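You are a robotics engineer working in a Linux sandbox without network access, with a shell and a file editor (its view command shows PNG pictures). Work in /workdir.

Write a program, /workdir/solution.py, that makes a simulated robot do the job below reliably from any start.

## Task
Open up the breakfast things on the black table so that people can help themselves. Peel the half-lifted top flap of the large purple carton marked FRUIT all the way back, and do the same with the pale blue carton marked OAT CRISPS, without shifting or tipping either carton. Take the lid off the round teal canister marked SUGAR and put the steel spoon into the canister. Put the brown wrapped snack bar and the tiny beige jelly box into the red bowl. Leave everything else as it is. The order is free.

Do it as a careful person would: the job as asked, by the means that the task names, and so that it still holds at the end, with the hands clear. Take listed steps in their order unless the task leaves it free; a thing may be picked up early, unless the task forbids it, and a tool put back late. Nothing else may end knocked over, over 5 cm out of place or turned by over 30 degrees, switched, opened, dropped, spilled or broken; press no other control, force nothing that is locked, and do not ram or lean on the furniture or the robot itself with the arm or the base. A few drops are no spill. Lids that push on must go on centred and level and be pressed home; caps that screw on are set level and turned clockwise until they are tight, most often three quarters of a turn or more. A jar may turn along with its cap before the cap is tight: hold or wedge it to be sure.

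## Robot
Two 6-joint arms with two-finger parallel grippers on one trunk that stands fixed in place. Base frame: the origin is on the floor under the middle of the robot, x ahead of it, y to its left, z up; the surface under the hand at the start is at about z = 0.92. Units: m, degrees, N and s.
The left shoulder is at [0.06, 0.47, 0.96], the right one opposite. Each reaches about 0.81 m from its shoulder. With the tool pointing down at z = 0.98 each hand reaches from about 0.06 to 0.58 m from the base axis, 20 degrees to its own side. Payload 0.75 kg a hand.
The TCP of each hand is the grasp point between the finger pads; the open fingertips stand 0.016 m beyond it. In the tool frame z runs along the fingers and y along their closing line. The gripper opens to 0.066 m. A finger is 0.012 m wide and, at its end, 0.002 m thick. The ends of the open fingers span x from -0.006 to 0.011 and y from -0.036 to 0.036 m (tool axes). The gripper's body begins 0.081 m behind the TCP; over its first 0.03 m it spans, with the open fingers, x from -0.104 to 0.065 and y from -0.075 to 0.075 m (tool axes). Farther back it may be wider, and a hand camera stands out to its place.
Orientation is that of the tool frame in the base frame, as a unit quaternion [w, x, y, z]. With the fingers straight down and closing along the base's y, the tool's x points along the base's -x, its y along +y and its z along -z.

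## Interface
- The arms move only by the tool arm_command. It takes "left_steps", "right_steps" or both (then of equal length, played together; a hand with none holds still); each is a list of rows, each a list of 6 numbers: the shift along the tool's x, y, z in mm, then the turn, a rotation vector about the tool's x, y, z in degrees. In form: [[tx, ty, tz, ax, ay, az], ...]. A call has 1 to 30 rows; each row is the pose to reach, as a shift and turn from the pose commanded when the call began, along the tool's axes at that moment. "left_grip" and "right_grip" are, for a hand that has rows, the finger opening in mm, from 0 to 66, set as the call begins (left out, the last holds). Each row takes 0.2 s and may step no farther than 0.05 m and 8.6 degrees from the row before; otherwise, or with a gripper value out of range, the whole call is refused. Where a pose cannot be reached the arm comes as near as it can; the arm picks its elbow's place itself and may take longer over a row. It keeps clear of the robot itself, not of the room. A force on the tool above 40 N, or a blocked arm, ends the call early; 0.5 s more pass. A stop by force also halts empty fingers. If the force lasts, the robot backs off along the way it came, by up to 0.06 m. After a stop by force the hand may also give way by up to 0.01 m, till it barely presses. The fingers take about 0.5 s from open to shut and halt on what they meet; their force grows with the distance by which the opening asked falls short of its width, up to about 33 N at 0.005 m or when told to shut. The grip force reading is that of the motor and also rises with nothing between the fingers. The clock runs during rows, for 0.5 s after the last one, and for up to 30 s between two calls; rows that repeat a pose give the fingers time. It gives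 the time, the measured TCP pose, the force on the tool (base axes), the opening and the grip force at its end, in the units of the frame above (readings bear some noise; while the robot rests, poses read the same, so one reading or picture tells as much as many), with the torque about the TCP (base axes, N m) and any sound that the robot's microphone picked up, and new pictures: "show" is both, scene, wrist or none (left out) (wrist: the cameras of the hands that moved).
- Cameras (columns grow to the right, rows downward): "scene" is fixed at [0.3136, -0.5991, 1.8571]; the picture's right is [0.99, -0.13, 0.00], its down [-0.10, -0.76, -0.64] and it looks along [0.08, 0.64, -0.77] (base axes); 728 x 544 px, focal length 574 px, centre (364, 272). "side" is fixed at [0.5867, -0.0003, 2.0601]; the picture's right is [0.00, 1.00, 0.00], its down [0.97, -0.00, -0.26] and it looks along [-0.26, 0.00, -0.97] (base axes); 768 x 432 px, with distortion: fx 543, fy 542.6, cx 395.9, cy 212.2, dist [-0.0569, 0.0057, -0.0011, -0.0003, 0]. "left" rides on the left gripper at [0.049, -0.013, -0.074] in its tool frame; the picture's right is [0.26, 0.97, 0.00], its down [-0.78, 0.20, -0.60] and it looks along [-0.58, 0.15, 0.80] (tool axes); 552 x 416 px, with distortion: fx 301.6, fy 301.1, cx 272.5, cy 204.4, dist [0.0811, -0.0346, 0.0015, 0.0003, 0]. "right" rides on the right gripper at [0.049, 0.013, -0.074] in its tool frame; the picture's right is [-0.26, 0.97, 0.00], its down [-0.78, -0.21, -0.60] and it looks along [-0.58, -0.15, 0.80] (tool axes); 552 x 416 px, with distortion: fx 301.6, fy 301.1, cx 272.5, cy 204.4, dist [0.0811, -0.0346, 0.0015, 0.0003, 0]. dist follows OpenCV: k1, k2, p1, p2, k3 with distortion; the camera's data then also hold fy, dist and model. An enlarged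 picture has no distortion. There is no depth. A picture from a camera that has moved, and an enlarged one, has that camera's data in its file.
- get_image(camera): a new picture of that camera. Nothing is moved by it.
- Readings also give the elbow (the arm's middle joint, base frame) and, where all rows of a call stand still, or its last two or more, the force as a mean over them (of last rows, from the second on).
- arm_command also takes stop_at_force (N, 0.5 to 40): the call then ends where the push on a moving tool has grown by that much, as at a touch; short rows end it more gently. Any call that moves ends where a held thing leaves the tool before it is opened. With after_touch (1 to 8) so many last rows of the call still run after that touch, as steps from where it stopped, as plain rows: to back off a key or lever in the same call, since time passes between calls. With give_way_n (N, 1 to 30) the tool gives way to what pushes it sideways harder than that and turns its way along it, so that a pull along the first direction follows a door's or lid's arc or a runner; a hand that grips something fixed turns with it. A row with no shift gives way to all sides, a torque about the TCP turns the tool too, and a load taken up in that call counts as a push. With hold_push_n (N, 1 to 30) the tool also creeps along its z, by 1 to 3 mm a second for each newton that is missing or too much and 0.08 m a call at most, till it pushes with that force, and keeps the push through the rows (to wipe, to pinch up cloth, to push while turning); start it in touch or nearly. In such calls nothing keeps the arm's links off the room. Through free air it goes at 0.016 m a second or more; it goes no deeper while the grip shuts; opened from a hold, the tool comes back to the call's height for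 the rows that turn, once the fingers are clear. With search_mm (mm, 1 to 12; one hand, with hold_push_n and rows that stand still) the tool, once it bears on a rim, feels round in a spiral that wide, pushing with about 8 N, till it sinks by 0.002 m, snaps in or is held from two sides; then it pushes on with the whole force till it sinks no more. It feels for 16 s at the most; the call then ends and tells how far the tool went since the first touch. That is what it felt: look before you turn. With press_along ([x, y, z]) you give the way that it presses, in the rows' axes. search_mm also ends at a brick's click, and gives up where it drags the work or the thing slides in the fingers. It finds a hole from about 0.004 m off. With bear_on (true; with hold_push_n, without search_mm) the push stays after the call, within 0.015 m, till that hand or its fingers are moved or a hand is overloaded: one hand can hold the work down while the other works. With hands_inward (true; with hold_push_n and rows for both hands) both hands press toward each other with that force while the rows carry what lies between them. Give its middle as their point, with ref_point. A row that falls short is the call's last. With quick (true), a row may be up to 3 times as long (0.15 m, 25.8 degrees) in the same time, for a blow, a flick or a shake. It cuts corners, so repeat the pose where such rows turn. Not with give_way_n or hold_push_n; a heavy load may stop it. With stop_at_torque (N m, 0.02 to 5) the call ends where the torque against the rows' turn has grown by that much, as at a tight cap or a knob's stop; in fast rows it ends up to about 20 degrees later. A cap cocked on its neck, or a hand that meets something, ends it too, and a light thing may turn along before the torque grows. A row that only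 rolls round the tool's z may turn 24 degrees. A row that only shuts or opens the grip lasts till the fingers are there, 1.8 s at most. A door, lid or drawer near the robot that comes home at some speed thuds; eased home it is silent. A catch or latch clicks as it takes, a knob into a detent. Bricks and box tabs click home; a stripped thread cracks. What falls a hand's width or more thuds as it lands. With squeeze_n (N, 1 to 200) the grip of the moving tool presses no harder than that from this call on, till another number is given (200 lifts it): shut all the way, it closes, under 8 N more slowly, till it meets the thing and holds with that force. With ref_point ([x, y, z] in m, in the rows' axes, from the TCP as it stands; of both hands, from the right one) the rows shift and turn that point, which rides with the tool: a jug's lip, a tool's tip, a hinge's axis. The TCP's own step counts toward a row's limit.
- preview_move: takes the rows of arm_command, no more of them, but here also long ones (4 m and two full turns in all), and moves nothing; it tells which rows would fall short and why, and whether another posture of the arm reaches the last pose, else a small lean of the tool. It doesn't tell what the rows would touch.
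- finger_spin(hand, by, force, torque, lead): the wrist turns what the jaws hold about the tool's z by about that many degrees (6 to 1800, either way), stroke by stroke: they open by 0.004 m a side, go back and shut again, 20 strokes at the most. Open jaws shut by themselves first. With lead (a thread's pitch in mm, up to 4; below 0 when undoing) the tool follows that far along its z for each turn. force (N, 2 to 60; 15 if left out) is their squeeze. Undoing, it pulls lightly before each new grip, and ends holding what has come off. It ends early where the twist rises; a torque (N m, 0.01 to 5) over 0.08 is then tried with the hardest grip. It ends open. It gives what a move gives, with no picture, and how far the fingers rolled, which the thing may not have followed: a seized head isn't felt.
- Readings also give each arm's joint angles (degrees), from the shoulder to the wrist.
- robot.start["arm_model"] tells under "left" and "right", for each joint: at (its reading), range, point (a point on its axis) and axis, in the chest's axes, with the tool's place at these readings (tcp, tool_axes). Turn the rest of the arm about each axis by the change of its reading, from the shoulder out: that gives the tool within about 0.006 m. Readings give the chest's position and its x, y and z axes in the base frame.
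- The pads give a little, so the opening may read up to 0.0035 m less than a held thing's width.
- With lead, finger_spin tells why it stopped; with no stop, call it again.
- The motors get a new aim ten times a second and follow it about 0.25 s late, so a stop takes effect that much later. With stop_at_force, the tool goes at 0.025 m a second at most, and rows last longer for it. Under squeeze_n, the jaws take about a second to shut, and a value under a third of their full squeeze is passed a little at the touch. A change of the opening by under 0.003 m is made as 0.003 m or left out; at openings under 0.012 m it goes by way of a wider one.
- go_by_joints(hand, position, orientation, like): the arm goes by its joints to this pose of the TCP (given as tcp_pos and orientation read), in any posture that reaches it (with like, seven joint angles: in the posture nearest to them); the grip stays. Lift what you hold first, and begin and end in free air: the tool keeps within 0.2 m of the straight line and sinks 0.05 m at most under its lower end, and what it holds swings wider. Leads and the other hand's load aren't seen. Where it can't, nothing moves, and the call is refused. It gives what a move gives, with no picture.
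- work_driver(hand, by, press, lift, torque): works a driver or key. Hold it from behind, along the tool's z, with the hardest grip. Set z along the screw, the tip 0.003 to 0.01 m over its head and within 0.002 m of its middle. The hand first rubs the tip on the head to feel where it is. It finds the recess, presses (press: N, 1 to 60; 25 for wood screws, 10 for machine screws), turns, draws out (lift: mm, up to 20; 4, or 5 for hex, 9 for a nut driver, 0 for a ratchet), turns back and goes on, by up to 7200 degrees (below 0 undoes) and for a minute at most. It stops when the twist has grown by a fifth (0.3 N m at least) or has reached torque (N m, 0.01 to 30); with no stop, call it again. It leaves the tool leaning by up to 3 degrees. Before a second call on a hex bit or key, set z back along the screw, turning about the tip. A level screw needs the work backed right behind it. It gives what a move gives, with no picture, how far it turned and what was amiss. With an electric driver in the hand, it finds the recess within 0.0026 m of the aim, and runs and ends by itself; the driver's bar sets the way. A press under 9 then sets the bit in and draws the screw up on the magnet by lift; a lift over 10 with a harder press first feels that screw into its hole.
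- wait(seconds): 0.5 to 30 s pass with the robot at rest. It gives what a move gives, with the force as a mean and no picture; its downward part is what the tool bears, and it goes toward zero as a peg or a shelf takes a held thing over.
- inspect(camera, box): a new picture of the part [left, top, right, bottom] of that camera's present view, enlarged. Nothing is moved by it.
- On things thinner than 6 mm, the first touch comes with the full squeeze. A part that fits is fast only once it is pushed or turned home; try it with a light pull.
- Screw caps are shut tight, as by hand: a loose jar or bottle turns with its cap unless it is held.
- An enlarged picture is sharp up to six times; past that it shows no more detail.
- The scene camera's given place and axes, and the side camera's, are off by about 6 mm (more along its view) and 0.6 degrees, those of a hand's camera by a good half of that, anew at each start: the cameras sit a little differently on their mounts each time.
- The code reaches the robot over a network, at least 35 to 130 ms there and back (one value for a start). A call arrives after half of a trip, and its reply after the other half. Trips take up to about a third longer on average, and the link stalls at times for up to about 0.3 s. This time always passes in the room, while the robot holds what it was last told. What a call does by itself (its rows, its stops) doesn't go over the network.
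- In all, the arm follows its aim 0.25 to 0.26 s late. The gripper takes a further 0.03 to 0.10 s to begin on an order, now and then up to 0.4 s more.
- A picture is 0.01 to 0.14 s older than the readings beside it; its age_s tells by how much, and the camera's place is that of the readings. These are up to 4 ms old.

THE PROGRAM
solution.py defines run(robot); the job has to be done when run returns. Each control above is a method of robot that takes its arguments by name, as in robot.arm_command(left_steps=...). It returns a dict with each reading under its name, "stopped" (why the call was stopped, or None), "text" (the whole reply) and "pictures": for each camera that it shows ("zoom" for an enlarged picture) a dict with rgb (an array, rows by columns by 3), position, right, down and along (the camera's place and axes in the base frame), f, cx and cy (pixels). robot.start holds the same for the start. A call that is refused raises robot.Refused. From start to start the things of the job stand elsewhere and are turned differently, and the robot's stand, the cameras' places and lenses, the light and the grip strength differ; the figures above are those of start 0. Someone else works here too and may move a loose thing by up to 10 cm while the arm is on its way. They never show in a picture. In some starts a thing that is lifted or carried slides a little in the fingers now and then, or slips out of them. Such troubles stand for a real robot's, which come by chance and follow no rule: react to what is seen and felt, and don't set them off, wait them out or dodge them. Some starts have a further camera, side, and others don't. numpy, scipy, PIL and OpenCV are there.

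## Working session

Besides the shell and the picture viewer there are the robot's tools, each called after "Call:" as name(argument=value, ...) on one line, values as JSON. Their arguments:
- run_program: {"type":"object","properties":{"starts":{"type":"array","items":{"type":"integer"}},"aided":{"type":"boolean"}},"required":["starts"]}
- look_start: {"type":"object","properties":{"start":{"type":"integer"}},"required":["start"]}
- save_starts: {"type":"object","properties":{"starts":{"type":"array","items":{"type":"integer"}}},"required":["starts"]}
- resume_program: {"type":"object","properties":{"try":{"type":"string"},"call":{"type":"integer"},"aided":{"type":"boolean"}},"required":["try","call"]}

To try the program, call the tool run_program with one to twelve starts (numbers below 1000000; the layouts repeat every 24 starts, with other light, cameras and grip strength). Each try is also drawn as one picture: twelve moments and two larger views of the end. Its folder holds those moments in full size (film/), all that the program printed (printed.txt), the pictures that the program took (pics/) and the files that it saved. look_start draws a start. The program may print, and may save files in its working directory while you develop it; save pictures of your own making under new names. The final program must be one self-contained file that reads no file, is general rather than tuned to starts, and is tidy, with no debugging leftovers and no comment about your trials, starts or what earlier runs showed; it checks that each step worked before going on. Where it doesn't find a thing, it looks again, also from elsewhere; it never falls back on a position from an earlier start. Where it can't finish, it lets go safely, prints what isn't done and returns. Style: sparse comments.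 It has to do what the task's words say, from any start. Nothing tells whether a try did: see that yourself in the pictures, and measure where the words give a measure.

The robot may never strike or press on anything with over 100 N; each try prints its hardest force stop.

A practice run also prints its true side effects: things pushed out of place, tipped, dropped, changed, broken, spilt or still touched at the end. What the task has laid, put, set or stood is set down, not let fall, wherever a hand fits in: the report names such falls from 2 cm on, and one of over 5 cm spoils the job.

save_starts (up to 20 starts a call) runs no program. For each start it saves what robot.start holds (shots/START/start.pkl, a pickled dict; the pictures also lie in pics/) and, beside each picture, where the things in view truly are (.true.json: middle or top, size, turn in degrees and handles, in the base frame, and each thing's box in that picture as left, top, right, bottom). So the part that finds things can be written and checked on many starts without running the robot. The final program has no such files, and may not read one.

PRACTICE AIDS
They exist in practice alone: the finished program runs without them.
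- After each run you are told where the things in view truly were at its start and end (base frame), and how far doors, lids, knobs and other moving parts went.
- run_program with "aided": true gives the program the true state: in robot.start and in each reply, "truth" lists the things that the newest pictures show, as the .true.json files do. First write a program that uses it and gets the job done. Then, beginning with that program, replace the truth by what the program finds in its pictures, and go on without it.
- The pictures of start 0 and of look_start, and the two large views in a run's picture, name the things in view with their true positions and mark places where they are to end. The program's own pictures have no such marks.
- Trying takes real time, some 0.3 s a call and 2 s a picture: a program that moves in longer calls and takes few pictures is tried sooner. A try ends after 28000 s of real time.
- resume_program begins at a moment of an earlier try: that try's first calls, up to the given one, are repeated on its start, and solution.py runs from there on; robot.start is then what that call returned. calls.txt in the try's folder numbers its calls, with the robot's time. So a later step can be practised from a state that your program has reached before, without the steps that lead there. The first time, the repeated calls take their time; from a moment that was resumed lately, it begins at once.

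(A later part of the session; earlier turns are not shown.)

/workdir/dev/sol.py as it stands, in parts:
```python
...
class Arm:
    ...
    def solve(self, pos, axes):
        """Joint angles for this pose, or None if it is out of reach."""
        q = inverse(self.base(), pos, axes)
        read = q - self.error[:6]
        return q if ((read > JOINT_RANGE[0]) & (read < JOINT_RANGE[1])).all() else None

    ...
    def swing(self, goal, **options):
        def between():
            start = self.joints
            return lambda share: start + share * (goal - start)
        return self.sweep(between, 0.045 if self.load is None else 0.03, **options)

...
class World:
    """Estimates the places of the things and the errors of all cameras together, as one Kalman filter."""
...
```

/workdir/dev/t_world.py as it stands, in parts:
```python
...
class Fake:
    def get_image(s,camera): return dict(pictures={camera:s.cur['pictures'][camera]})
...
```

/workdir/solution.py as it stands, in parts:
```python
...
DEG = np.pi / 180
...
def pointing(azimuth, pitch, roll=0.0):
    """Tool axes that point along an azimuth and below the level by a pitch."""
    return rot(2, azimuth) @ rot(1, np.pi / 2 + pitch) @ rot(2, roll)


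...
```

```bash
cd /workdir && cat src/e_kinematics.py src/f_arm.py
```

```text
# ---------------------------------------------------------------- the arms

UPPER_ARM, FOREARM, HAND = 0.3059, 0.300, 0.1998
JOINT_RANGE = np.array([[-170, -85, 22, -160, 14, -168], [170, 77, 150, 160, 121, 168]]) * DEG
WIDE, TIP_X, TIP_Z = 0.066, 0.0032, 0.016


def pointing(azimuth, pitch, roll=0.0):
    """Tool axes that point along an azimuth and below the level by a pitch."""
    return rot(2, azimuth) @ rot(1, np.pi / 2 + pitch) @ rot(2, roll)


def forward(shoulder, q):
    """TCP, tool axes, elbow and wrist at these joint angles."""
    upper, fore = rot(2, q[0]) @ rot(1, q[1]), rot(2, q[0]) @ rot(1, q[1] + q[2])
    axes = fore @ rot(2, q[3]) @ rot(1, q[4]) @ rot(2, q[5])
    elbow = shoulder + UPPER_ARM * upper[:, 2]
    wrist = elbow + FOREARM * fore[:, 2]
    return wrist + HAND * axes[:, 2], axes, elbow, wrist


def inverse(shoulder, pos, axes):
    v = pos - HAND * axes[:, 2] - shoulder
    bend = np.arccos(np.clip((v @ v - UPPER_ARM ** 2 - FOREARM ** 2) / (2 * UPPER_ARM * FOREARM), -1, 1))
    waist = np.arctan2(v[1], v[0])
    lean = np.arctan2(norm(v[:2]), v[2]) - np.arctan2(FOREARM * np.sin(bend), UPPER_ARM + FOREARM * np.cos(bend))
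    m = (rot(2, waist) @ rot(1, lean + bend)).T @ axes
    return np.array([waist, lean, bend, np.arctan2(m[1, 2], m[0, 2]), np.arccos(np.clip(m[2, 2], -1, 1)),
                     np.arctan2(m[2, 1], -m[2, 0])])


def finger(opening, side, depths=np.arange(7) * 0.012):
    """Points along the four long edges of one finger, in the tool frame, by their depth behind its tip."""
    return np.array([[TIP_X + sign * (0.0048 + flare * d), side * (opening / 2 + y + splay * d), TIP_Z - d]
                     for d in depths for sign in (-1, 1) for flare, y, splay in ((0.348, 0, 0.094), (0.21, 0.0027, 0.41))])


def hand_balls(opening):
    """The gripper as rows of x, y, z and radius in the tool frame."""
    fingers = np.vstack([finger(opening, -1), finger(opening, 1)])
    body = [[0, y, -0.085, 0.026] for y in (-0.055, -0.028, 0, 0.028, 0.055)]
    body += [[0.053, y, -0.084, 0.018] for y in (-0.015, 0.015)]
    body += [[0.035, 0, -0.105, 0.022], [-0.008, 0, -0.118, 0.035], [-0.05, 0, -0.125, 0.02],
             [-0.088, 0, -0.118, 0.034], [0, 0, -0.16, 0.032], [0, 0, -0.2, 0.038]]
    return np.vstack([np.c_[fingers, np.zeros(len(fingers))], body])


class Setback(Exception):
    """A step did not go as planned and has to be begun again."""


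class FixedCamera:
    spread = np.r_[[0.6 * DEG] * 3, [0.008] * 3]
    drift = np.zeros(6)

    def __init__(self, name):
        self.name, self.error = name, np.zeros(6)

    def reading(self, view):
        return view.origin, view.axes

    def place(self, reading, error):
        return reading[0] + error[3:], reading[1] @ turn(error[:3]).T


class Arm:
    """An arm with its camera. Poses and joint angles are true ones: readings corrected by six offsets and a shift."""
    spread = np.r_[np.array([1, 0.5, 0.5, 3, 2, 2.5]) * DEG, 0.003, 0.004, 0.003]
    drift = np.r_[np.array([0.03, 0.03, 0.03, 0.1, 0.1, 0.1]) * DEG, [0.0004] * 3]

    def __init__(self, robot, name, things):
        start = robot.start
        self.robot, self.name, self.things = robot, name, things
        self.shoulder = np.add(start['chest position'], start['arm_model'][name]['point'][1])
        self.side = np.sign(self.shoulder[1])
        self.error, self.load = np.zeros(9), None
        self.note(start)
        self.home = self.read
        pos, axes = forward(self.shoulder, self.read)[:2]
        view = View(start['pictures'][name])
        self.lens, self.lens_axes, self.lens_error = (view.origin - pos) @ axes, view.axes @ axes, np.zeros(3)

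    def note(self, reply):
        w, *xyz = reply[f'{self.name}_orientation']
        self.read = inverse(self.shoulder, np.array(reply[f'{self.name}_tcp_pos']), Rotation.from_quat([*xyz, w]).as_matrix())
        self.opening = reply[f'{self.name}_opening']

    def base(self, error=None):
        error = self.error if error is None else error
        return error[6:] + forward(self.shoulder, self.home)[0] - forward(0, self.home + error[:6])[0]

    @property
    def joints(self):
        return self.read + self.error[:6]

    @property
    def pose(self):
        return forward(self.base(), self.joints)[:2]

    def reading(self, view):
        axes = view.axes.T @ self.lens_axes
        return inverse(self.shoulder, view.origin - axes @ self.lens, axes)

    def place(self, reading, error):
        pos, axes = forward(self.base(error), reading + error[:6])[:2]
        return pos + axes @ (self.lens + self.lens_error), self.lens_axes @ axes.T

    def find_lens(self, views):
        """Find where the camera sits on the hand from the edges of the open fingers."""
        view = copy(views[0])
        view.origin, view.axes = self.lens, self.lens_axes
        tone = np.mean([each.tone for each in views], axis=0)
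        lines = []
        for side in (-1, 1):
            corners = finger(WIDE, side, (0, 0.032, 0.045))
            lines += [np.linspace(corners[a], corners[b], 14)[1:-1] for a, b in ((8, 0), (0, 2), (3, 7))]
        points = np.vstack(lines)
        along = np.repeat([np.subtract(*view.project(line[[0, -1]])) for line in lines], 12, axis=0)
        across = along[:, ::-1] * [1, -1] / norm(along)[:, None]
        for step, blur in ((0.0015, 2.5), (0.0002, 0.7)):
            soft = cv2.GaussianBlur(tone, (0, 0), blur)
            shifts = self.lens_error + step * np.array(list(product(range(-7, 8), repeat=3)))
            pixels = view.project(points - shifts[:, None])
            slope = norm(view.sample(soft, pixels + across * (blur + 0.5)) - view.sample(soft, pixels - across * (blur + 0.5)))
            self.lens_error = shifts[np.sqrt(slope).mean(1).argmax()]

    def balls(self, q, hand=None, base=None):
        """Centres and radii of balls that fill the arm, its hand and its load."""
        hand = self.hand() if hand is None else hand
        base = self.base() if base is None else base
        pos, axes, elbow, wrist = forward(base, q)
        share = np.arange(1, 9)[:, None] / 8
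        links = np.vstack([base + share * (elbow - base), elbow + share * (wrist - elbow)])
        return np.vstack([hand[:, :3] @ axes.T + pos, links]), np.r_[hand[:, 3], np.full(len(links), 0.04)]

    def hand(self):
        load = [] if self.load is None else [np.c_[self.load, np.zeros(len(self.load))]]
        return np.vstack([hand_balls(self.opening), *load])

    def solve(self, pos, axes):
        """Joint angles for this pose, or None if it is out of reach."""
        q = inverse(self.base(), pos, axes)
        read = q - self.error[:6]
        return q if ((read > JOINT_RANGE[0]) & (read < JOINT_RANGE[1])).all() else None

    def clearance(self, path, hand=None, skip=(), dip=0.0):
        """The least gap along a path of joint angles; fingers and load may dip nearer to the table."""
        if any(q is None for q in path):
            return -1.0
        hand, base = self.hand() if hand is None else hand, self.base()
        points, radii = (np.concatenate(part) for part in zip(*(self.balls(q, hand, base) for q in path)))
        x, y, z = points.T
        gaps = [np.where(x > 0.2, z - TABLE + dip * (radii == 0), 1), np.maximum(y - WORK_AREA[0, 1], z - TABLE - 0.17)]
        near = z < TABLE + 0.36
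        gaps = [gap[near] for gap in gaps] + [thing.gap(points[near]) for name, thing in self.things.items() if name not in skip]
        return (np.min(gaps, axis=0) - radii[near]).min(initial=0.08)

    def play(self, path, rest=1, grip=None, **options):
        """One call through these joint angles. Returns why it was stopped, if it was."""
        pos0, axes0 = forward(self.shoulder, self.read)[:2]
        poses = [forward(self.shoulder, q - self.error[:6]) for q in path]
        rows = [np.r_[(pos - pos0) @ axes0 * 1000, turn_vector(axes0.T @ axes) / DEG].tolist() for pos, axes, *_ in poses]
        options[f'{self.name}_steps'] = rows + rows[-1:] * rest
        if grip is not None:
            options[f'{self.name}_grip'] = float(np.clip(grip, 0, WIDE) * 1000)
        reply = self.robot.arm_command(**options)
        self.note(reply)
        return reply['stopped']

    def sweep(self, between, stride, **options):
        """Follow between(share), which leads from the present joint angles to the goal, in rows of a safe length."""
        for _ in range(8):
            way = between()
            poses = [forward(0, way(share)) for share in np.linspace(0, 1, 25)]
            rows = int(24 * max(max(norm(a[0] - b[0]) / stride, norm(turn_vector(a[1].T @ b[1])) / (6.8 * DEG))
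                                for a, b in zip(poses, poses[1:]))) + 1
            stopped = self.play([way(k / rows) for k in range(1, min(rows, 17) + 1)], **options)
            if stopped or rows <= 17:
                return stopped

    def swing(self, goal, **options):
        def between():
            start = self.joints
            return lambda share: start + share * (goal - start)
        return self.sweep(between, 0.045 if self.load is None else 0.03, **options)

    def line(self, goal, goal_axes=None, stride=0.025, **options):
        goal_axes = self.pose[1] if goal_axes is None else goal_axes

        def between():
            (pos, axes), base = self.pose, self.base()
            spin = turn_vector(goal_axes @ axes.T)
            return lambda share: inverse(base, pos + share * (goal - pos), turn(share * spin) @ axes)
        return self.sweep(between, stride, **options)

    def reach(self, goal, axes, within=0.0012, **options):
        """Go along a line, then make up for what the soft joints fall short."""
        for _ in range(4):
            stopped = self.line(goal, axes, **options)
            if stopped:
                raise Setback(f'the {self.name} arm was stopped: {stopped}')
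            if norm(self.pose[0] - goal) < within:
                return

    def grip(self, opening, **options):
        return self.play([self.joints], rest=2, grip=opening, **options)

    def raised(self, q):
        """Some postures above this one."""
        pos, axes = forward(self.base(), q)[:2]
        lifts = [(0, 0.06), (0, 0.13), (0.06, 0.06), (0.07, 0.16), (0.14, 0.12), (0.14, 0.24)]
        back = (self.shoulder - pos) * [1, 1, 0] / norm((self.shoulder - pos)[:2])
        found = [self.solve(pos + back * away + UP * rise, axes) for away, rise in lifts]
        return [each for each in found if each is not None]

    def route(self, goal, skip=()):
        """The postures on the shortest way to the goal that keeps clear of the things."""
        start, hand = self.joints, self.hand()
        high = [(start + goal) / 2 * [1, 0, 0, 0, 1, 1] + [0, lean, bend, 0, 0, 0] for lean, bend in ((-0.3, 1.2), (-0.1, 0.8))]
        routes = [[start, *first, *middle, *last, goal] for first in [[]] + [[q] for q in self.raised(start)]
                  for middle in [[]] + [[q] for q in high] for last in [[]] + [[q] for q in self.raised(goal)]]
        routes.sort(key=lambda route: sum(0.1 + norm(step * [3, 3, 2, 1, 1, 0.5]) for step in np.diff(route, axis=0)))
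        needs = [min(0.035, self.clearance([q], hand, skip) - 0.003) for q in (start, goal)]
        legs = {}

        def spare(a, b):
            key = a.tobytes() + b.tobytes()
            if key not in legs:
                need = min(needs[0] if a is start else 0.035, needs[1] if b is goal else 0.035)
                legs[key] = self.clearance(np.linspace(a, b, int(norm(b - a) / 0.06) + 3), hand, skip) - need
            return legs[key]

        for slack in (0, 0.015):
            for route in routes:
                if all(spare(a, b) > -slack for a, b in zip(route, route[1:])):
                    return route[1:]
        raise Setback(f'no clear way for the {self.name} arm')

    def travel(self, goal, skip=(), **options):
        for q in self.route(goal, skip):
            stopped = self.swing(q, **options)
            if stopped:
                raise Setback(f'the {self.name} arm was stopped: {stopped}')
```

```bash
cd /workdir && cat src/g_world.py; cat dev/build.py dev/wv.py dev/t_world.py dev/data.py dev/mont.py
```

```text
# ---------------------------------------------------------------- what is where

LANDMARKS = ('bowl', 'canister', 'fruit')
GOOD_FIT = {'bowl': 0.55, 'canister': 0.5, 'fruit': 0.35, 'oat': 0.4, 'lid': 0.5, 'bar': 0.35, 'jelly': 0.5, 'spoon': 0.45}


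class World:
    """Estimates the places of the things and the errors of all cameras together, as one Kalman filter."""

    def __init__(self, robot):
        self.robot, self.things, self.aligned = robot, {}, set()
        self.arms = {name: Arm(robot, name, self.things) for name in ('left', 'right')}
        self.fixed = [name for name in robot.start['pictures'] if name in ('scene', 'side')]
        self.cameras = {**self.arms, **{name: FixedCamera(name) for name in self.fixed}}
        self.models = {name: Thing(name, UP * TABLE, size=SIZES.get(name, ())) for name in COLOUR}
        spreads = {**{name: camera.spread for name, camera in self.cameras.items()}, **{name: np.ones(4) for name in COLOUR}}
        self.cov = np.diag(np.concatenate(list(spreads.values())) ** 2)
        ends = np.cumsum([len(spread) for spread in spreads.values()])
        self.pending = np.zeros(len(self.cov))
        self.index = {name: np.arange(end - len(spread), end) for (name, spread), end in zip(spreads.items(), ends)}

    def put(self, thing, spread=0.03):
        """Enter a thing at a new and still uncertain place."""
        k = self.index[thing.name]
        self.things[thing.name] = thing
        self.cov[k], self.cov[:, k], self.pending[k] = 0, 0, 0
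        self.cov[k, k] = np.array([spread, spread, 0.03 if thing.name in CARTONS else 0.3, 0.03]) ** 2

    def snap(self, name):
        camera = self.cameras[name]
        view = View(self.robot.get_image(camera=name)['pictures'][name])
        view.camera, view.reading = camera, camera.reading(view)
        view.origin, view.axes = camera.place(view.reading, camera.error)
        for arm in self.arms.values():
            if arm is camera:
                view.opening, view.load = arm.opening, arm.load
            else:
                centres, radii = arm.balls(arm.joints)
                view.hide_balls(centres, radii + 0.012)
        return view

    def prepare(self, view):
        camera = view.camera
        view.origin, view.axes = camera.place(view.reading, camera.error)
        if camera.name in self.arms:
            pos, axes = forward(camera.base(), view.reading + camera.error[:6])[:2]
            load = [] if view.load is None else [(view.load, 0.008)]
            for points, grow in [(finger(view.opening, side), 0.0015) for side in (-1, 1)] + load:
                view.hidden |= view.region(points @ axes.T + pos, grow)
        view.classify()

    def hidden(self, view, thing, everything=False):
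        """The pixels of a view in which other things stand before this one, or anywhere."""
        foot = np.array([[*view.origin[:2], TABLE + 0.01]])
        return np.any([view.hidden] + [view.silhouette(other, 0.004) for name, other in self.things.items()
                                       if name != thing.name and (everything or other.gap(foot) < thing.gap(foot))], axis=0)

    def search(self, thing, views, everything=False):
        return Search(thing, views, [self.hidden(view, thing, everything) for view in views])

    def align(self, views):
        """First bearings for cameras that may still be some degrees off."""
        sightings = []
        for name in LANDMARKS:
            model = self.things.get(name, self.models[name])
            fits = [(view, Search(model, [view], [view.hidden]).anywhere()) for view in views]
            fits = [(view, fit) for view, fit in fits if merit(fit) > GOOD_FIT[name] and fit.seen > 0.45]
            if fits:
                middle = np.median([fit.pos for _, fit in fits], axis=0)
                if name not in self.things:
                    self.put(min((fit for _, fit in fits), key=lambda fit: norm(fit.pos - middle)))
                sightings += [(view, fit) for view, fit in fits if norm(fit.pos - self.things[name].pos) < 0.08]
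        self.adjust(views, sightings)
        self.aligned |= {view.camera.name for view, _ in sightings}

    def locate(self, name, views):
        """Whether the views show the thing, at its last place or at a new one. It is struck out if it has gone."""
        known = self.things.get(name)
        if known:
            search = self.search(known, views)
            still = search.judge([*known.pos[:2], known.yaw])
            if still.seen < 0.3:
                return False
            fit = search.nearby()
            if fit.quality > max(GOOD_FIT[name], still.quality + 0.1) and fit.seen > 0.3:
                self.put(fit)
            if max(fit.quality, still.quality) > GOOD_FIT[name]:
                return True
        model = known or self.models[name]
        models = [model]
        if name == 'jelly':
            a, b, c = SIZES[name]
            models = [replace(model, size=size) for size in ((a, b, c), (a, c, b), (c, b, a))[:2]]
        everything = name not in LANDMARKS
        fits = [(self.search(each, views, True) if everything else Search(each, views, [view.hidden for view in views])).anywhere()
                for each in models]
        fit = max(fits, key=merit)
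        if merit(fit) > GOOD_FIT[name] and fit.seen > 0.45:
            self.put(fit)
            return True
        if known:
            self.models[name] = self.things.pop(name)
        return False

    def study(self, views, names):
        """Update the estimate from these views; returns the names of the things that they show."""
        for view in views:
            self.prepare(view)
            k = self.index[view.camera.name]
            self.cov[k, k] += view.camera.drift ** 2
        if any(view.camera.name not in self.aligned for view in views):
            self.align(views)
        found = [name for name in COLOUR if name in names and self.locate(name, views)]
        sightings = []
        for name in found:
            thing, k = self.things[name], self.index[name]
            self.cov[k, k] += np.array([0.001, 0.001, 0.005, 0.005]) ** 2
            marks = self.search(thing, views).marks(thing)
            sightings += [(view, thing) for view, (quality, share) in zip(views, marks) if share > 0.15 and quality > 0.2]
        self.cov, self.pending = self.adjust(views, sightings), 0 * self.pending
        return found

    def adjust(self, views, sightings):
        """Move cameras and things until the outlines lie on the edges in the views. Returns the new covariance."""
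        prior = np.linalg.inv(self.cov)
        masks = [self.hidden(view, thing) for view, thing in sightings]
        for turn_number, reach in enumerate((10, 10, 7, 5, 3, 2, 2)):
            normal, pull = prior.copy(), -prior @ self.pending
            for (view, first), hidden in zip(sightings, masks):
                k = np.r_[self.index[view.camera.name], self.index[first.name]]
                slopes, misses = self.edge_terms(view, first if turn_number == 0 else None, first.name, hidden, reach)
                normal[np.ix_(k, k)] += slopes.T @ slopes
                pull[k] += slopes.T @ misses
            step = np.linalg.solve(normal, pull)
            self.pending += step
            for name, camera in self.cameras.items():
                camera.error = camera.error + step[self.index[name]]
            for name, thing in self.things.items():
                self.things[name] = thing.shifted(step[self.index[name]])
        for view in views:
            view.origin, view.axes = view.camera.place(view.reading, view.camera.error)
        return np.linalg.inv(normal)

    def edge_terms(self, view, guess, name, hidden, reach):
        """Weighted distances from one outline to its edges, and their slopes over the camera's and the thing's values."""
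        camera, thing = view.camera, self.things[name]
        view.origin, view.axes = camera.place(view.reading, camera.error)
        guess = guess or thing
        mix, normals = view.contour(guess, hidden)
        if len(mix) < 8:
            return np.zeros((0, len(camera.error) + 4)), np.zeros(0)
        eye, moved = guess.local(view.origin), copy(view)

        def across(change, base=thing):
            moved.origin, moved.axes = camera.place(view.reading, camera.error + change[:-4])
            each = base.shifted(change[-4:])
            return (moved.project(mix @ each.world(np.vstack(each.shells() + each.details(eye)))) * normals).sum(1)

        steps = np.eye(len(camera.error) + 4) * 1e-5
        corners = guess.world(np.vstack(guess.shells() + guess.details(eye)))
        offsets, found = view.edges(view.project(mix @ corners), normals, reach)
        now = across(0 * steps[0])
        slopes = np.transpose([across(step) - now for step in steps]) / 1e-5
        misses = across(0 * steps[0], guess) + offsets - now
        noise = np.hypot(0.6, 0.0007 / view.pixel_size(thing.pos)) * max(1, len(mix) / 25) ** 0.5
        weight = found / noise / np.hypot(1, offsets / (reach / 3.5))
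        return slopes * weight[:, None], misses * weight
import glob,sys
src=''.join(open(f).read() for f in sorted(glob.glob('/workdir/src/*.py')))
open('/workdir/dev/sol.py','w').write(src)
if len(sys.argv)>1:
    open('/workdir/solution.py','w').write(src+''.join('\n'+open(f).read() for f in sys.argv[1:] if f!='final'))
import sys,pickle; sys.path.insert(0,'dev')
from sol import *
from data import *
from mont import mont
np.set_printoptions(precision=2,suppress=True,linewidth=160)
TN={'fruit':'pastry box','oat':'oat cereal box','canister':'canister','bowl':'bowl','bar':'snack bar','jelly':'jelly box','spoon':'spoon'}
def true_things(th):
    out={}
    for n,tn in TN.items():
        if tn not in th: continue
        T=th[tn];yaw=T['yaw']*DEG if n in('bar','jelly','spoon') else 0
        out[n]=Thing(n,np.array([*T['centre'][:2],TABLE]),yaw,SIZES.get(n,()))
    return out
def log(s,run='007'):
    L=pickle.load(open(f'/workdir/runs/{run}_start{s}/log.pkl','rb'));th=shot(s%24)[1]
    return L[0][1],L[1:],true_things(th)
def rpose(r,h):
    w,*v=r[h+'_orientation'];return np.array(r[h+'_tcp_pos']),Rotation.from_quat([*v,w]).as_matrix()
def show(v,things):
    im=np.uint8(v.rgb).copy();im[v.hidden]=im[v.hidden]//2+np.uint8([0,0,60])
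    for t in things:
        for p in t.shells()+t.details(t.local(v.origin)):
            if v.depth(t.world(p)).min()>.02: cv2.polylines(im,[v.hull(t.world(p))],True,(0,255,0),1,shift=4)
    return im
def errs(W,T):
    out=[]
    for n,t in W.things.items():
        if n in T:
            dy=wrap((t.yaw-T[n].yaw)/DEG,360 if n=='spoon' else 180) if n not in('bowl','canister') else 0
            out.append('%s %d,%d/%d'%(n[:3],*np.round((t.pos-T[n].pos)[:2]*1000),round(dy)))
    return ' | '.join(out)
from wv import *
import time
MOUNT=pickle.load(open('dev/mounts.pkl','rb'));X=pickle.load(open('dev/x_jt.pkl','rb'))
class Fake:
    def get_image(s,camera): return dict(pictures={camera:s.cur['pictures'][camera]})
for k,s in enumerate((0,5,9,14,19,22)):
    st,L,T=log(s);r=Fake();r.start=r.cur=st;W=World(r);t0=time.time()
    views=[W.snap(c) for c in W.fixed];rest=[]
    for h,a in W.arms.items():
        vs=[]
        for hh,rep,n in L:
            if hh==h: r.cur=rep;a.note(rep);vs.append(W.snap(h))
        a.note(st);a.find_lens(vs[:3]);views+=vs[:3];rest+=vs[3:]
        m=MOUNT[(f'runs/007_start{s}/log.pkl',h)];tip=np.array([0,0,.016]);
        print(' lens',(a.lens_error-(m[:3]+tip-turn(m[3:])@tip+0*a.lens))*1000,end='')
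    f=W.study(views,COLOUR.keys()-{'lid'});print('\n',s,errs(W,T),'t%.1f'%(time.time()-t0))
    for j,(h,a) in enumerate(W.arms.items()): print('  ',a.error[:6]/DEG-X[2*k+j][:6]/DEG,a.error[6:]*1000)
    if s==int(sys.argv[1]): mont([show(v,W.things.values()) for v in views],'view/m.png',4,.6)
import pickle, json, os, numpy as np
def shot(s):
    d=pickle.load(open(f'/workdir/shots/{s}/start.pkl','rb'));th={}
    for c in ['scene','side','left','right']:
        f=f'/workdir/shots/{s}/pics/000_{c}.true.json'
        if os.path.exists(f):
            for t in json.load(open(f))['things']: th.setdefault(t['name'],t)
    return d,fill(th)
def fill(th):
    for n,f,dx,sz in(('pastry box','pastry box flap',.0265,[.235,.053,.191]),('oat cereal box','oat cereal box flap',.0245,[.186,.049,.198])):
        if n not in th and f in th:
            p=th[f]['pivot'];th[n]=dict(name=n,centre=[p[0]-dx,p[1],.92+sz[2]/2],size=sz,yaw=-90)
    if 'lid' not in th and 'canister' in th:
        c=th['canister']['centre'];th['lid']=dict(name='lid',centre=[c[0],c[1],1.063],size=[.112,.112,.044],foot_top_z=[1.041,1.085],yaw=0)
    return th
import sys
from PIL import Image, ImageDraw
def mont(files,out,cols=3,scale=1.0,labels=None):
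    ims=[Image.open(f).convert('RGB') if isinstance(f,str) else Image.fromarray(f) for f in files]
    w=int(max(i.width for i in ims)*scale);h=int(max(i.height for i in ims)*scale)
    rows=(len(ims)+cols-1)//cols
    M=Image.new('RGB',(w*cols,h*rows))
    for k,i in enumerate(ims):
        i=i.resize((int(i.width*scale),int(i.height*scale)),Image.LANCZOS)
        ImageDraw.Draw(i).text((3,3),str(labels[k]) if labels else (files[k][-28:] if isinstance(files[k],str) else str(k)),fill=(255,255,0))
        M.paste(i,((k%cols)*w,(k//cols)*h))
    M.save(out)
if __name__=='__main__':
    mont(sys.argv[4:],sys.argv[1],int(sys.argv[2]),float(sys.argv[3]))
```

View /workdir/start0/pics/000_scene.png

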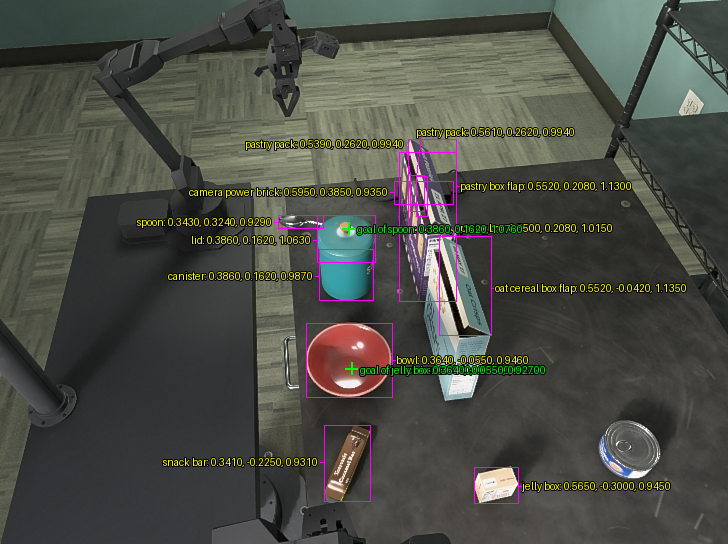

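```bash
cd /workdir && cat dev/e4.py && python3 dev/build.py && time python3 dev/t_world.py 22; ls runs; cat shots/0/pics/000_scene.true.json | head -c 2500
```

```text
import pickle
LOG=[]
class A0:
    def __init__(s,robot,h):
        s.robot,s.h=robot,h;s.S=np.array([.06,.47 if h=='left' else -.47,.96]);s.r=robot.start
    def pose(s):
        w,*v=s.r[s.h+'_orientation'];return np.array(s.r[s.h+'_tcp_pos']),Rotation.from_quat([*v,w]).as_matrix()
    def go(s,goal,**kw):
        while True:
            p0,R0=s.pose();q0=inverse(s.S,p0,R0)
            P=[forward(s.S,q)[:2] for q in np.linspace(q0,goal,41)]
            n=int(max(max(norm(a[0]-b[0])/.045,norm(turn_vector(a[1].T@b[1]))/(7*DEG)) for a,b in zip(P,P[1:]))*40)+1
            P=[forward(s.S,q)[:2] for q in np.linspace(q0,goal,n+1)[1:18]]
            rows=[list(np.r_[R0.T@(p-p0)*1000,turn_vector(R0.T@R)/DEG]) for p,R in P]
            s.r=s.robot.arm_command(**{s.h+'_steps':rows+rows[-1:]},**(kw if n<=17 else {}))
            if s.r['stopped']: print(s.r['text']);return
            if n<=17: return
def T(r,n):
    return [t for t in r['truth'] if t['name']==n]
def run(robot):
    rng=np.random.default_rng(1)
    LOG.append(('start',robot.start))
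    th={}
    for t in robot.start['truth']: th[t['name']]=t
    pf=np.array(th['pastry box flap']['pivot']);po=np.array(th['oat cereal box flap']['pivot'])
    def gap(P,r):
        g=[P[:,2]-TABLE]
        for c,h in((pf-[.02,0,.1],[.035,.12,.14]),(po-[.02,0,.1],[.035,.095,.14]),(th['canister']['centre'],[.056,.056,.1]),(th['bowl']['centre'],[.075,.075,.03])):
            g.append(norm(np.maximum(abs(P-c)-h,0)))
        g[0]=np.where(P[:,0]>.25,g[0]-.03,1)
        return (np.min(g,0)-r).min()
    for h,names in(('left',['canister','spoon','pastry box flap','canister','pastry box flap']),('right',['bowl','snack bar','oat cereal box flap','jelly box','oat cereal box flap'])):
        A=A0(robot,h);c=robot.start['pictures'][h];p0,R0=A.pose();home=inverse(A.S,p0,R0)
        cp=R0.T@(c['position']-p0);al=R0.T@(np.array(c['along'])-.25*np.array(c['down']));al/=norm(al)
        hb=hand_balls(WIDE);cur=home
        for n in names*3:
            if n not in th: continue
            tg=np.array(th[n]['centre'])-[0,0,.08*('flap' in n)]
            for tr in range(3000):
                az=np.arctan2(*(tg-A.S)[1::-1])+rng.uniform(-.5,.5)
                R=pointing(az,rng.uniform(40,105)*DEG,rng.choice([0,0,1])*rng.uniform(-165,165)*DEG)
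                if 'flap' in n and (R@al)[0]<.55: continue
                p=tg-R@(cp+al*rng.uniform(.2,.42));q=inverse(A.S,p,R)
                if in_range(q) and p[0]>.22 and all(gap(*arm_balls(A.S,x,hb))>.035 for x in np.r_[np.linspace(cur,q,16),np.linspace(home,q,16)]): break
            else: print('none',n);continue
            A.go(q,show='wrist');cur=q;LOG.append((h,A.r,n))
            p1,R1=A.pose();print(h,n,np.round(q/DEG),np.round((p1-p)*1000,1),np.round(turn_vector(R1@R.T)/DEG,1))
        A.go(home)
    pickle.dump(LOG,open('log.pkl','wb'))
 lens [-0.25 -0.22  0.36] lens [-0.41 -0.57  0.18]
 0 bow 1,-1/0 | can 0,-1/0 | fru -1,0/0 | oat -1,1/0 | bar 0,2/1 | jel -1,3/0 | spo 0,0/1 t4.7
   [-0.12 -0.16  0.34 -0.13 -0.24 -0.63] [-0.61 -3.05 -0.19]
   [-0.12  0.98 -0.21  0.08 -0.83 -0.01] [ 2.63  0.18 -2.04]
 lens [ 0.38  0.65 -2.53] lens [1.11 0.99 0.51]
 5 bow 1,4/0 | can 0,0/0 | fru 0,0/0 | oat -1,1/0 | bar 0,3/0 | jel -1,4/-1 | spo 2,1/1 t4.7
   [ 0.04  0.99  0.21  0.19 -0.31 -0.01] [ 1.02 -2.08  1.45]
   [-0.83  0.28 -0.04  0.28  0.11 -0.72] [-0.61  4.56 -4.99]
 lens [ 0.14 -0.01 -0.13] lens [-0.19  0.12 -0.19]
 9 bow -4,-9/0 | can -3,-6/0 | fru -4,-7/0 | oat -4,-6/0 | bar -4,-5/0 | jel -5,-4/0 | spo -3,-5/-4 t4.5
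   [ 0.1   1.19  0.45 -0.02 -1.48 -0.04] [ 0.47  2.29 -0.15]
   [ 0.25  0.28 -0.3  -0.06  0.09  0.48] [-0.89 -0.31 -0.06]
 lens [0.   0.3  0.17] lens [-0.65 -0.51  0.86]
 14 bow -4,-4/0 | can -3,-3/0 | fru -3,-3/0 | oat -3,-1/0 | bar -1,-2/0 | jel -3,-1/0 | spo -3,-3/1 t4.8
   [-0.58  0.43  0.22  0.24  0.25 -1.  ] [-0.68  2.13  1.64]
   [ 0.42  0.94 -0.16 -0.19  0.25 -0.08] [0.9  0.76 1.12]
 lens [-0.19  0.54  0.38] lens [ 0.45 -0.87  0.21]
 19 bow 11,-6/0 | can 4,-1/0 | fru 3,1/0 | oat 9,-18/1 | bar 6,-9/-1 | jel 7,-13/-2 | spo 6,0/0 t4.8
   [-0.33 -0.73  0.43 -0.03 -0.24 -0.44] [ 2.47  0.49 -3.88]
   [-1.91  0.22 -0.78  0.21  0.81  1.6 ] [-0.33 -3.71  2.42]
 lens [-0.    0.15 -0.48] lens [ 0.84  0.46 -0.08]
 22 bow 9,-2/0 | can 10,-4/0 | fru 7,5/-3 | oat 10,-4/0 | bar 16,6/-1 | jel 8,-3/-1 | spo 11,-4/0 t4.5
   [ 1.87  0.96 -1.04 -0.8   0.54  0.76] [-1.53  2.57  3.22]
   [-1.18  0.56  0.68 -0.3  -0.9  -0.28] [ 2.42 -1.7   1.75]
003_start0
004_start0
005_start0
005_start21
005_start7
006_start2
007_start0
007_start14
007_start19
007_start22
007_start5
007_start9
{"time_s": 0.0, "things": [{"name": "pastry box flap", "centre": [0.552, 0.208, 1.13], "handles": [[0.536, 0.208, 1.144]], "moves": "turns", "axis": [0.0, 1.0, 0.0], "pivot": [0.577, 0.208, 1.111], "now": 39.6, "shut_open": [0.0, 170.0], "box": [408, 139, 456, 232]}, {"name": "oat cereal box flap", "centre": [0.552, -0.042, 1.135], "handles": [[0.538, -0.042, 1.149]], "moves": "turns", "axis": [0.0, 1.0, 0.0], "pivot": [0.574, -0.042, 1.118], "now": 39.8, "shut_open": [0.0, 170.0], "box": [439, 236, 491, 335]}, {"name": "canister", "centre": [0.386, 0.162, 0.987], "size": [0.106, 0.106, 0.135], "yaw": 76.0, "tilt": 0, "foot_top_z": [0.92, 1.055], "box": [319, 249, 373, 300]}, {"name": "spoon", "centre": [0.343,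 0.324, 0.929], "size": [0.189, 0.039, 0.018], "yaw": 164.0, "tilt": 0, "foot_top_z": [0.92, 0.938], "handles": [[0.368, 0.317, 0.928]], "box": [278, 215, 323, 228]}, {"name": "snack bar", "centre": [0.341, -0.225, 0.931], "size": [0.125, 0.034, 0.021], "yaw": 60.0, "tilt": 0, "foot_top_z": [0.92, 0.941], "box": [324, 425, 370, 501]}, {"name": "bowl", "centre": [0.364, -0.055, 0.946], "size": [0.148, 0.144, 0.051], "yaw": 172.0, "tilt": 0, "foot_top_z": [0.92, 0.971], "box": [306, 323, 392, 397]}, {"name": "jelly box", "centre": [0.565, -0.3, 0.945], "size": [0.054, 0.029, 0.05], "yaw": -176.0, "tilt": 0, "foot_top_z": [0.92, 0.97], "box": [474, 467, 518, 503]}, {"name": "lid", "centre": [0.386, 0.162, 1.063], "size": [0.112, 0.112, 0.044], "yaw": 76.0, "tilt": 0, "foot_top_z": [1.041, 1.085], "handles": [[0.386, 0.162, 1.08]], "box": [317, 215, 375, 262]}, {"name": "sponge", "centre": [0.57, -0.495, 0.936], "corners": [[0.603, -0.538, 0.923], [0.597, -0.448, 0.923], [0.537, -0.452, 0.923], [0.543, -0.542, 0.937]], "top_z": 0.952}, {"name": "pastry pack", "centre": [0.539, 0.262, 0.994], "size": [0.1, 0.02, 0.14], "yaw": -90.0, "tilt": 0, "foot_top_z": [0.924, 1.064], "box": [410, 175, 424, 211]}, {"name": "raisin box", "centre": [0.347, -0.788, 0.987], "size": [0.098, 0.036, 0.135], "yaw": 0.0, "tilt": 0, "foot_top_z": [0.92, 1.055]}, {"name": "pastry pack", "centre": [0.561, 0.262, 0.994], "size": [0.1, 0.02, 0.14], "yaw": -90.0, "tilt": 0, "foot_top_z": [0.924, 1.064], "box": [416, 176, 427, 216]}, {"name": "camera power brick", "centre": [0.595, 0.385, 0.935], "size": [0.05, 0.118, 0.03], "yaw": -90.0, "tilt": 0, "foot_top_z": [0.92, 0.95], "box": [394, 181, 453, 204]}, {"name": "pastry box", "centre": [0.55, 0.208, 1.015], "size": [0.235, 0.053,
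real	0m28.706s
user	0m29.040s
sys	0m0.399s
```

```bash
cd /workdir && cat > dev/e5.py <<'EOF'
import pickle
SURVEY = [(0.21, 0.28, 1.22, -35, 80, 0), (0.32, 0.41, 1.24, -35, 70, 60), (0.36, 0.36, 1.23, 10, 75, 100)]
def run(robot):
    L=[]
    W=World(robot)
    def snap(n):
        r=robot.get_image(camera=n);L.append((n,r['pictures'][n],{h:(a.read,a.opening) for h,a in W.arms.items()},r.get('truth')))
    for n in W.fixed: snap(n)
    for h,a in W.arms.items():
        for x,y,z,az,p,ro in SURVEY:
            q=a.solve(np.array([x,y*a.side,z]),pointing(az*a.side*DEG,p*DEG,ro*a.side*DEG))
            st=a.swing(q)
            if st: print(st)
            snap(h)
        a.swing(a.home)
    pickle.dump((robot.start,L),open('log.pkl','wb'))
EOF
python3 dev/build.py dev/e5.py && python3 -c "import ast;ast.parse(open('solution.py').read())"
```

```text
(no output)
```

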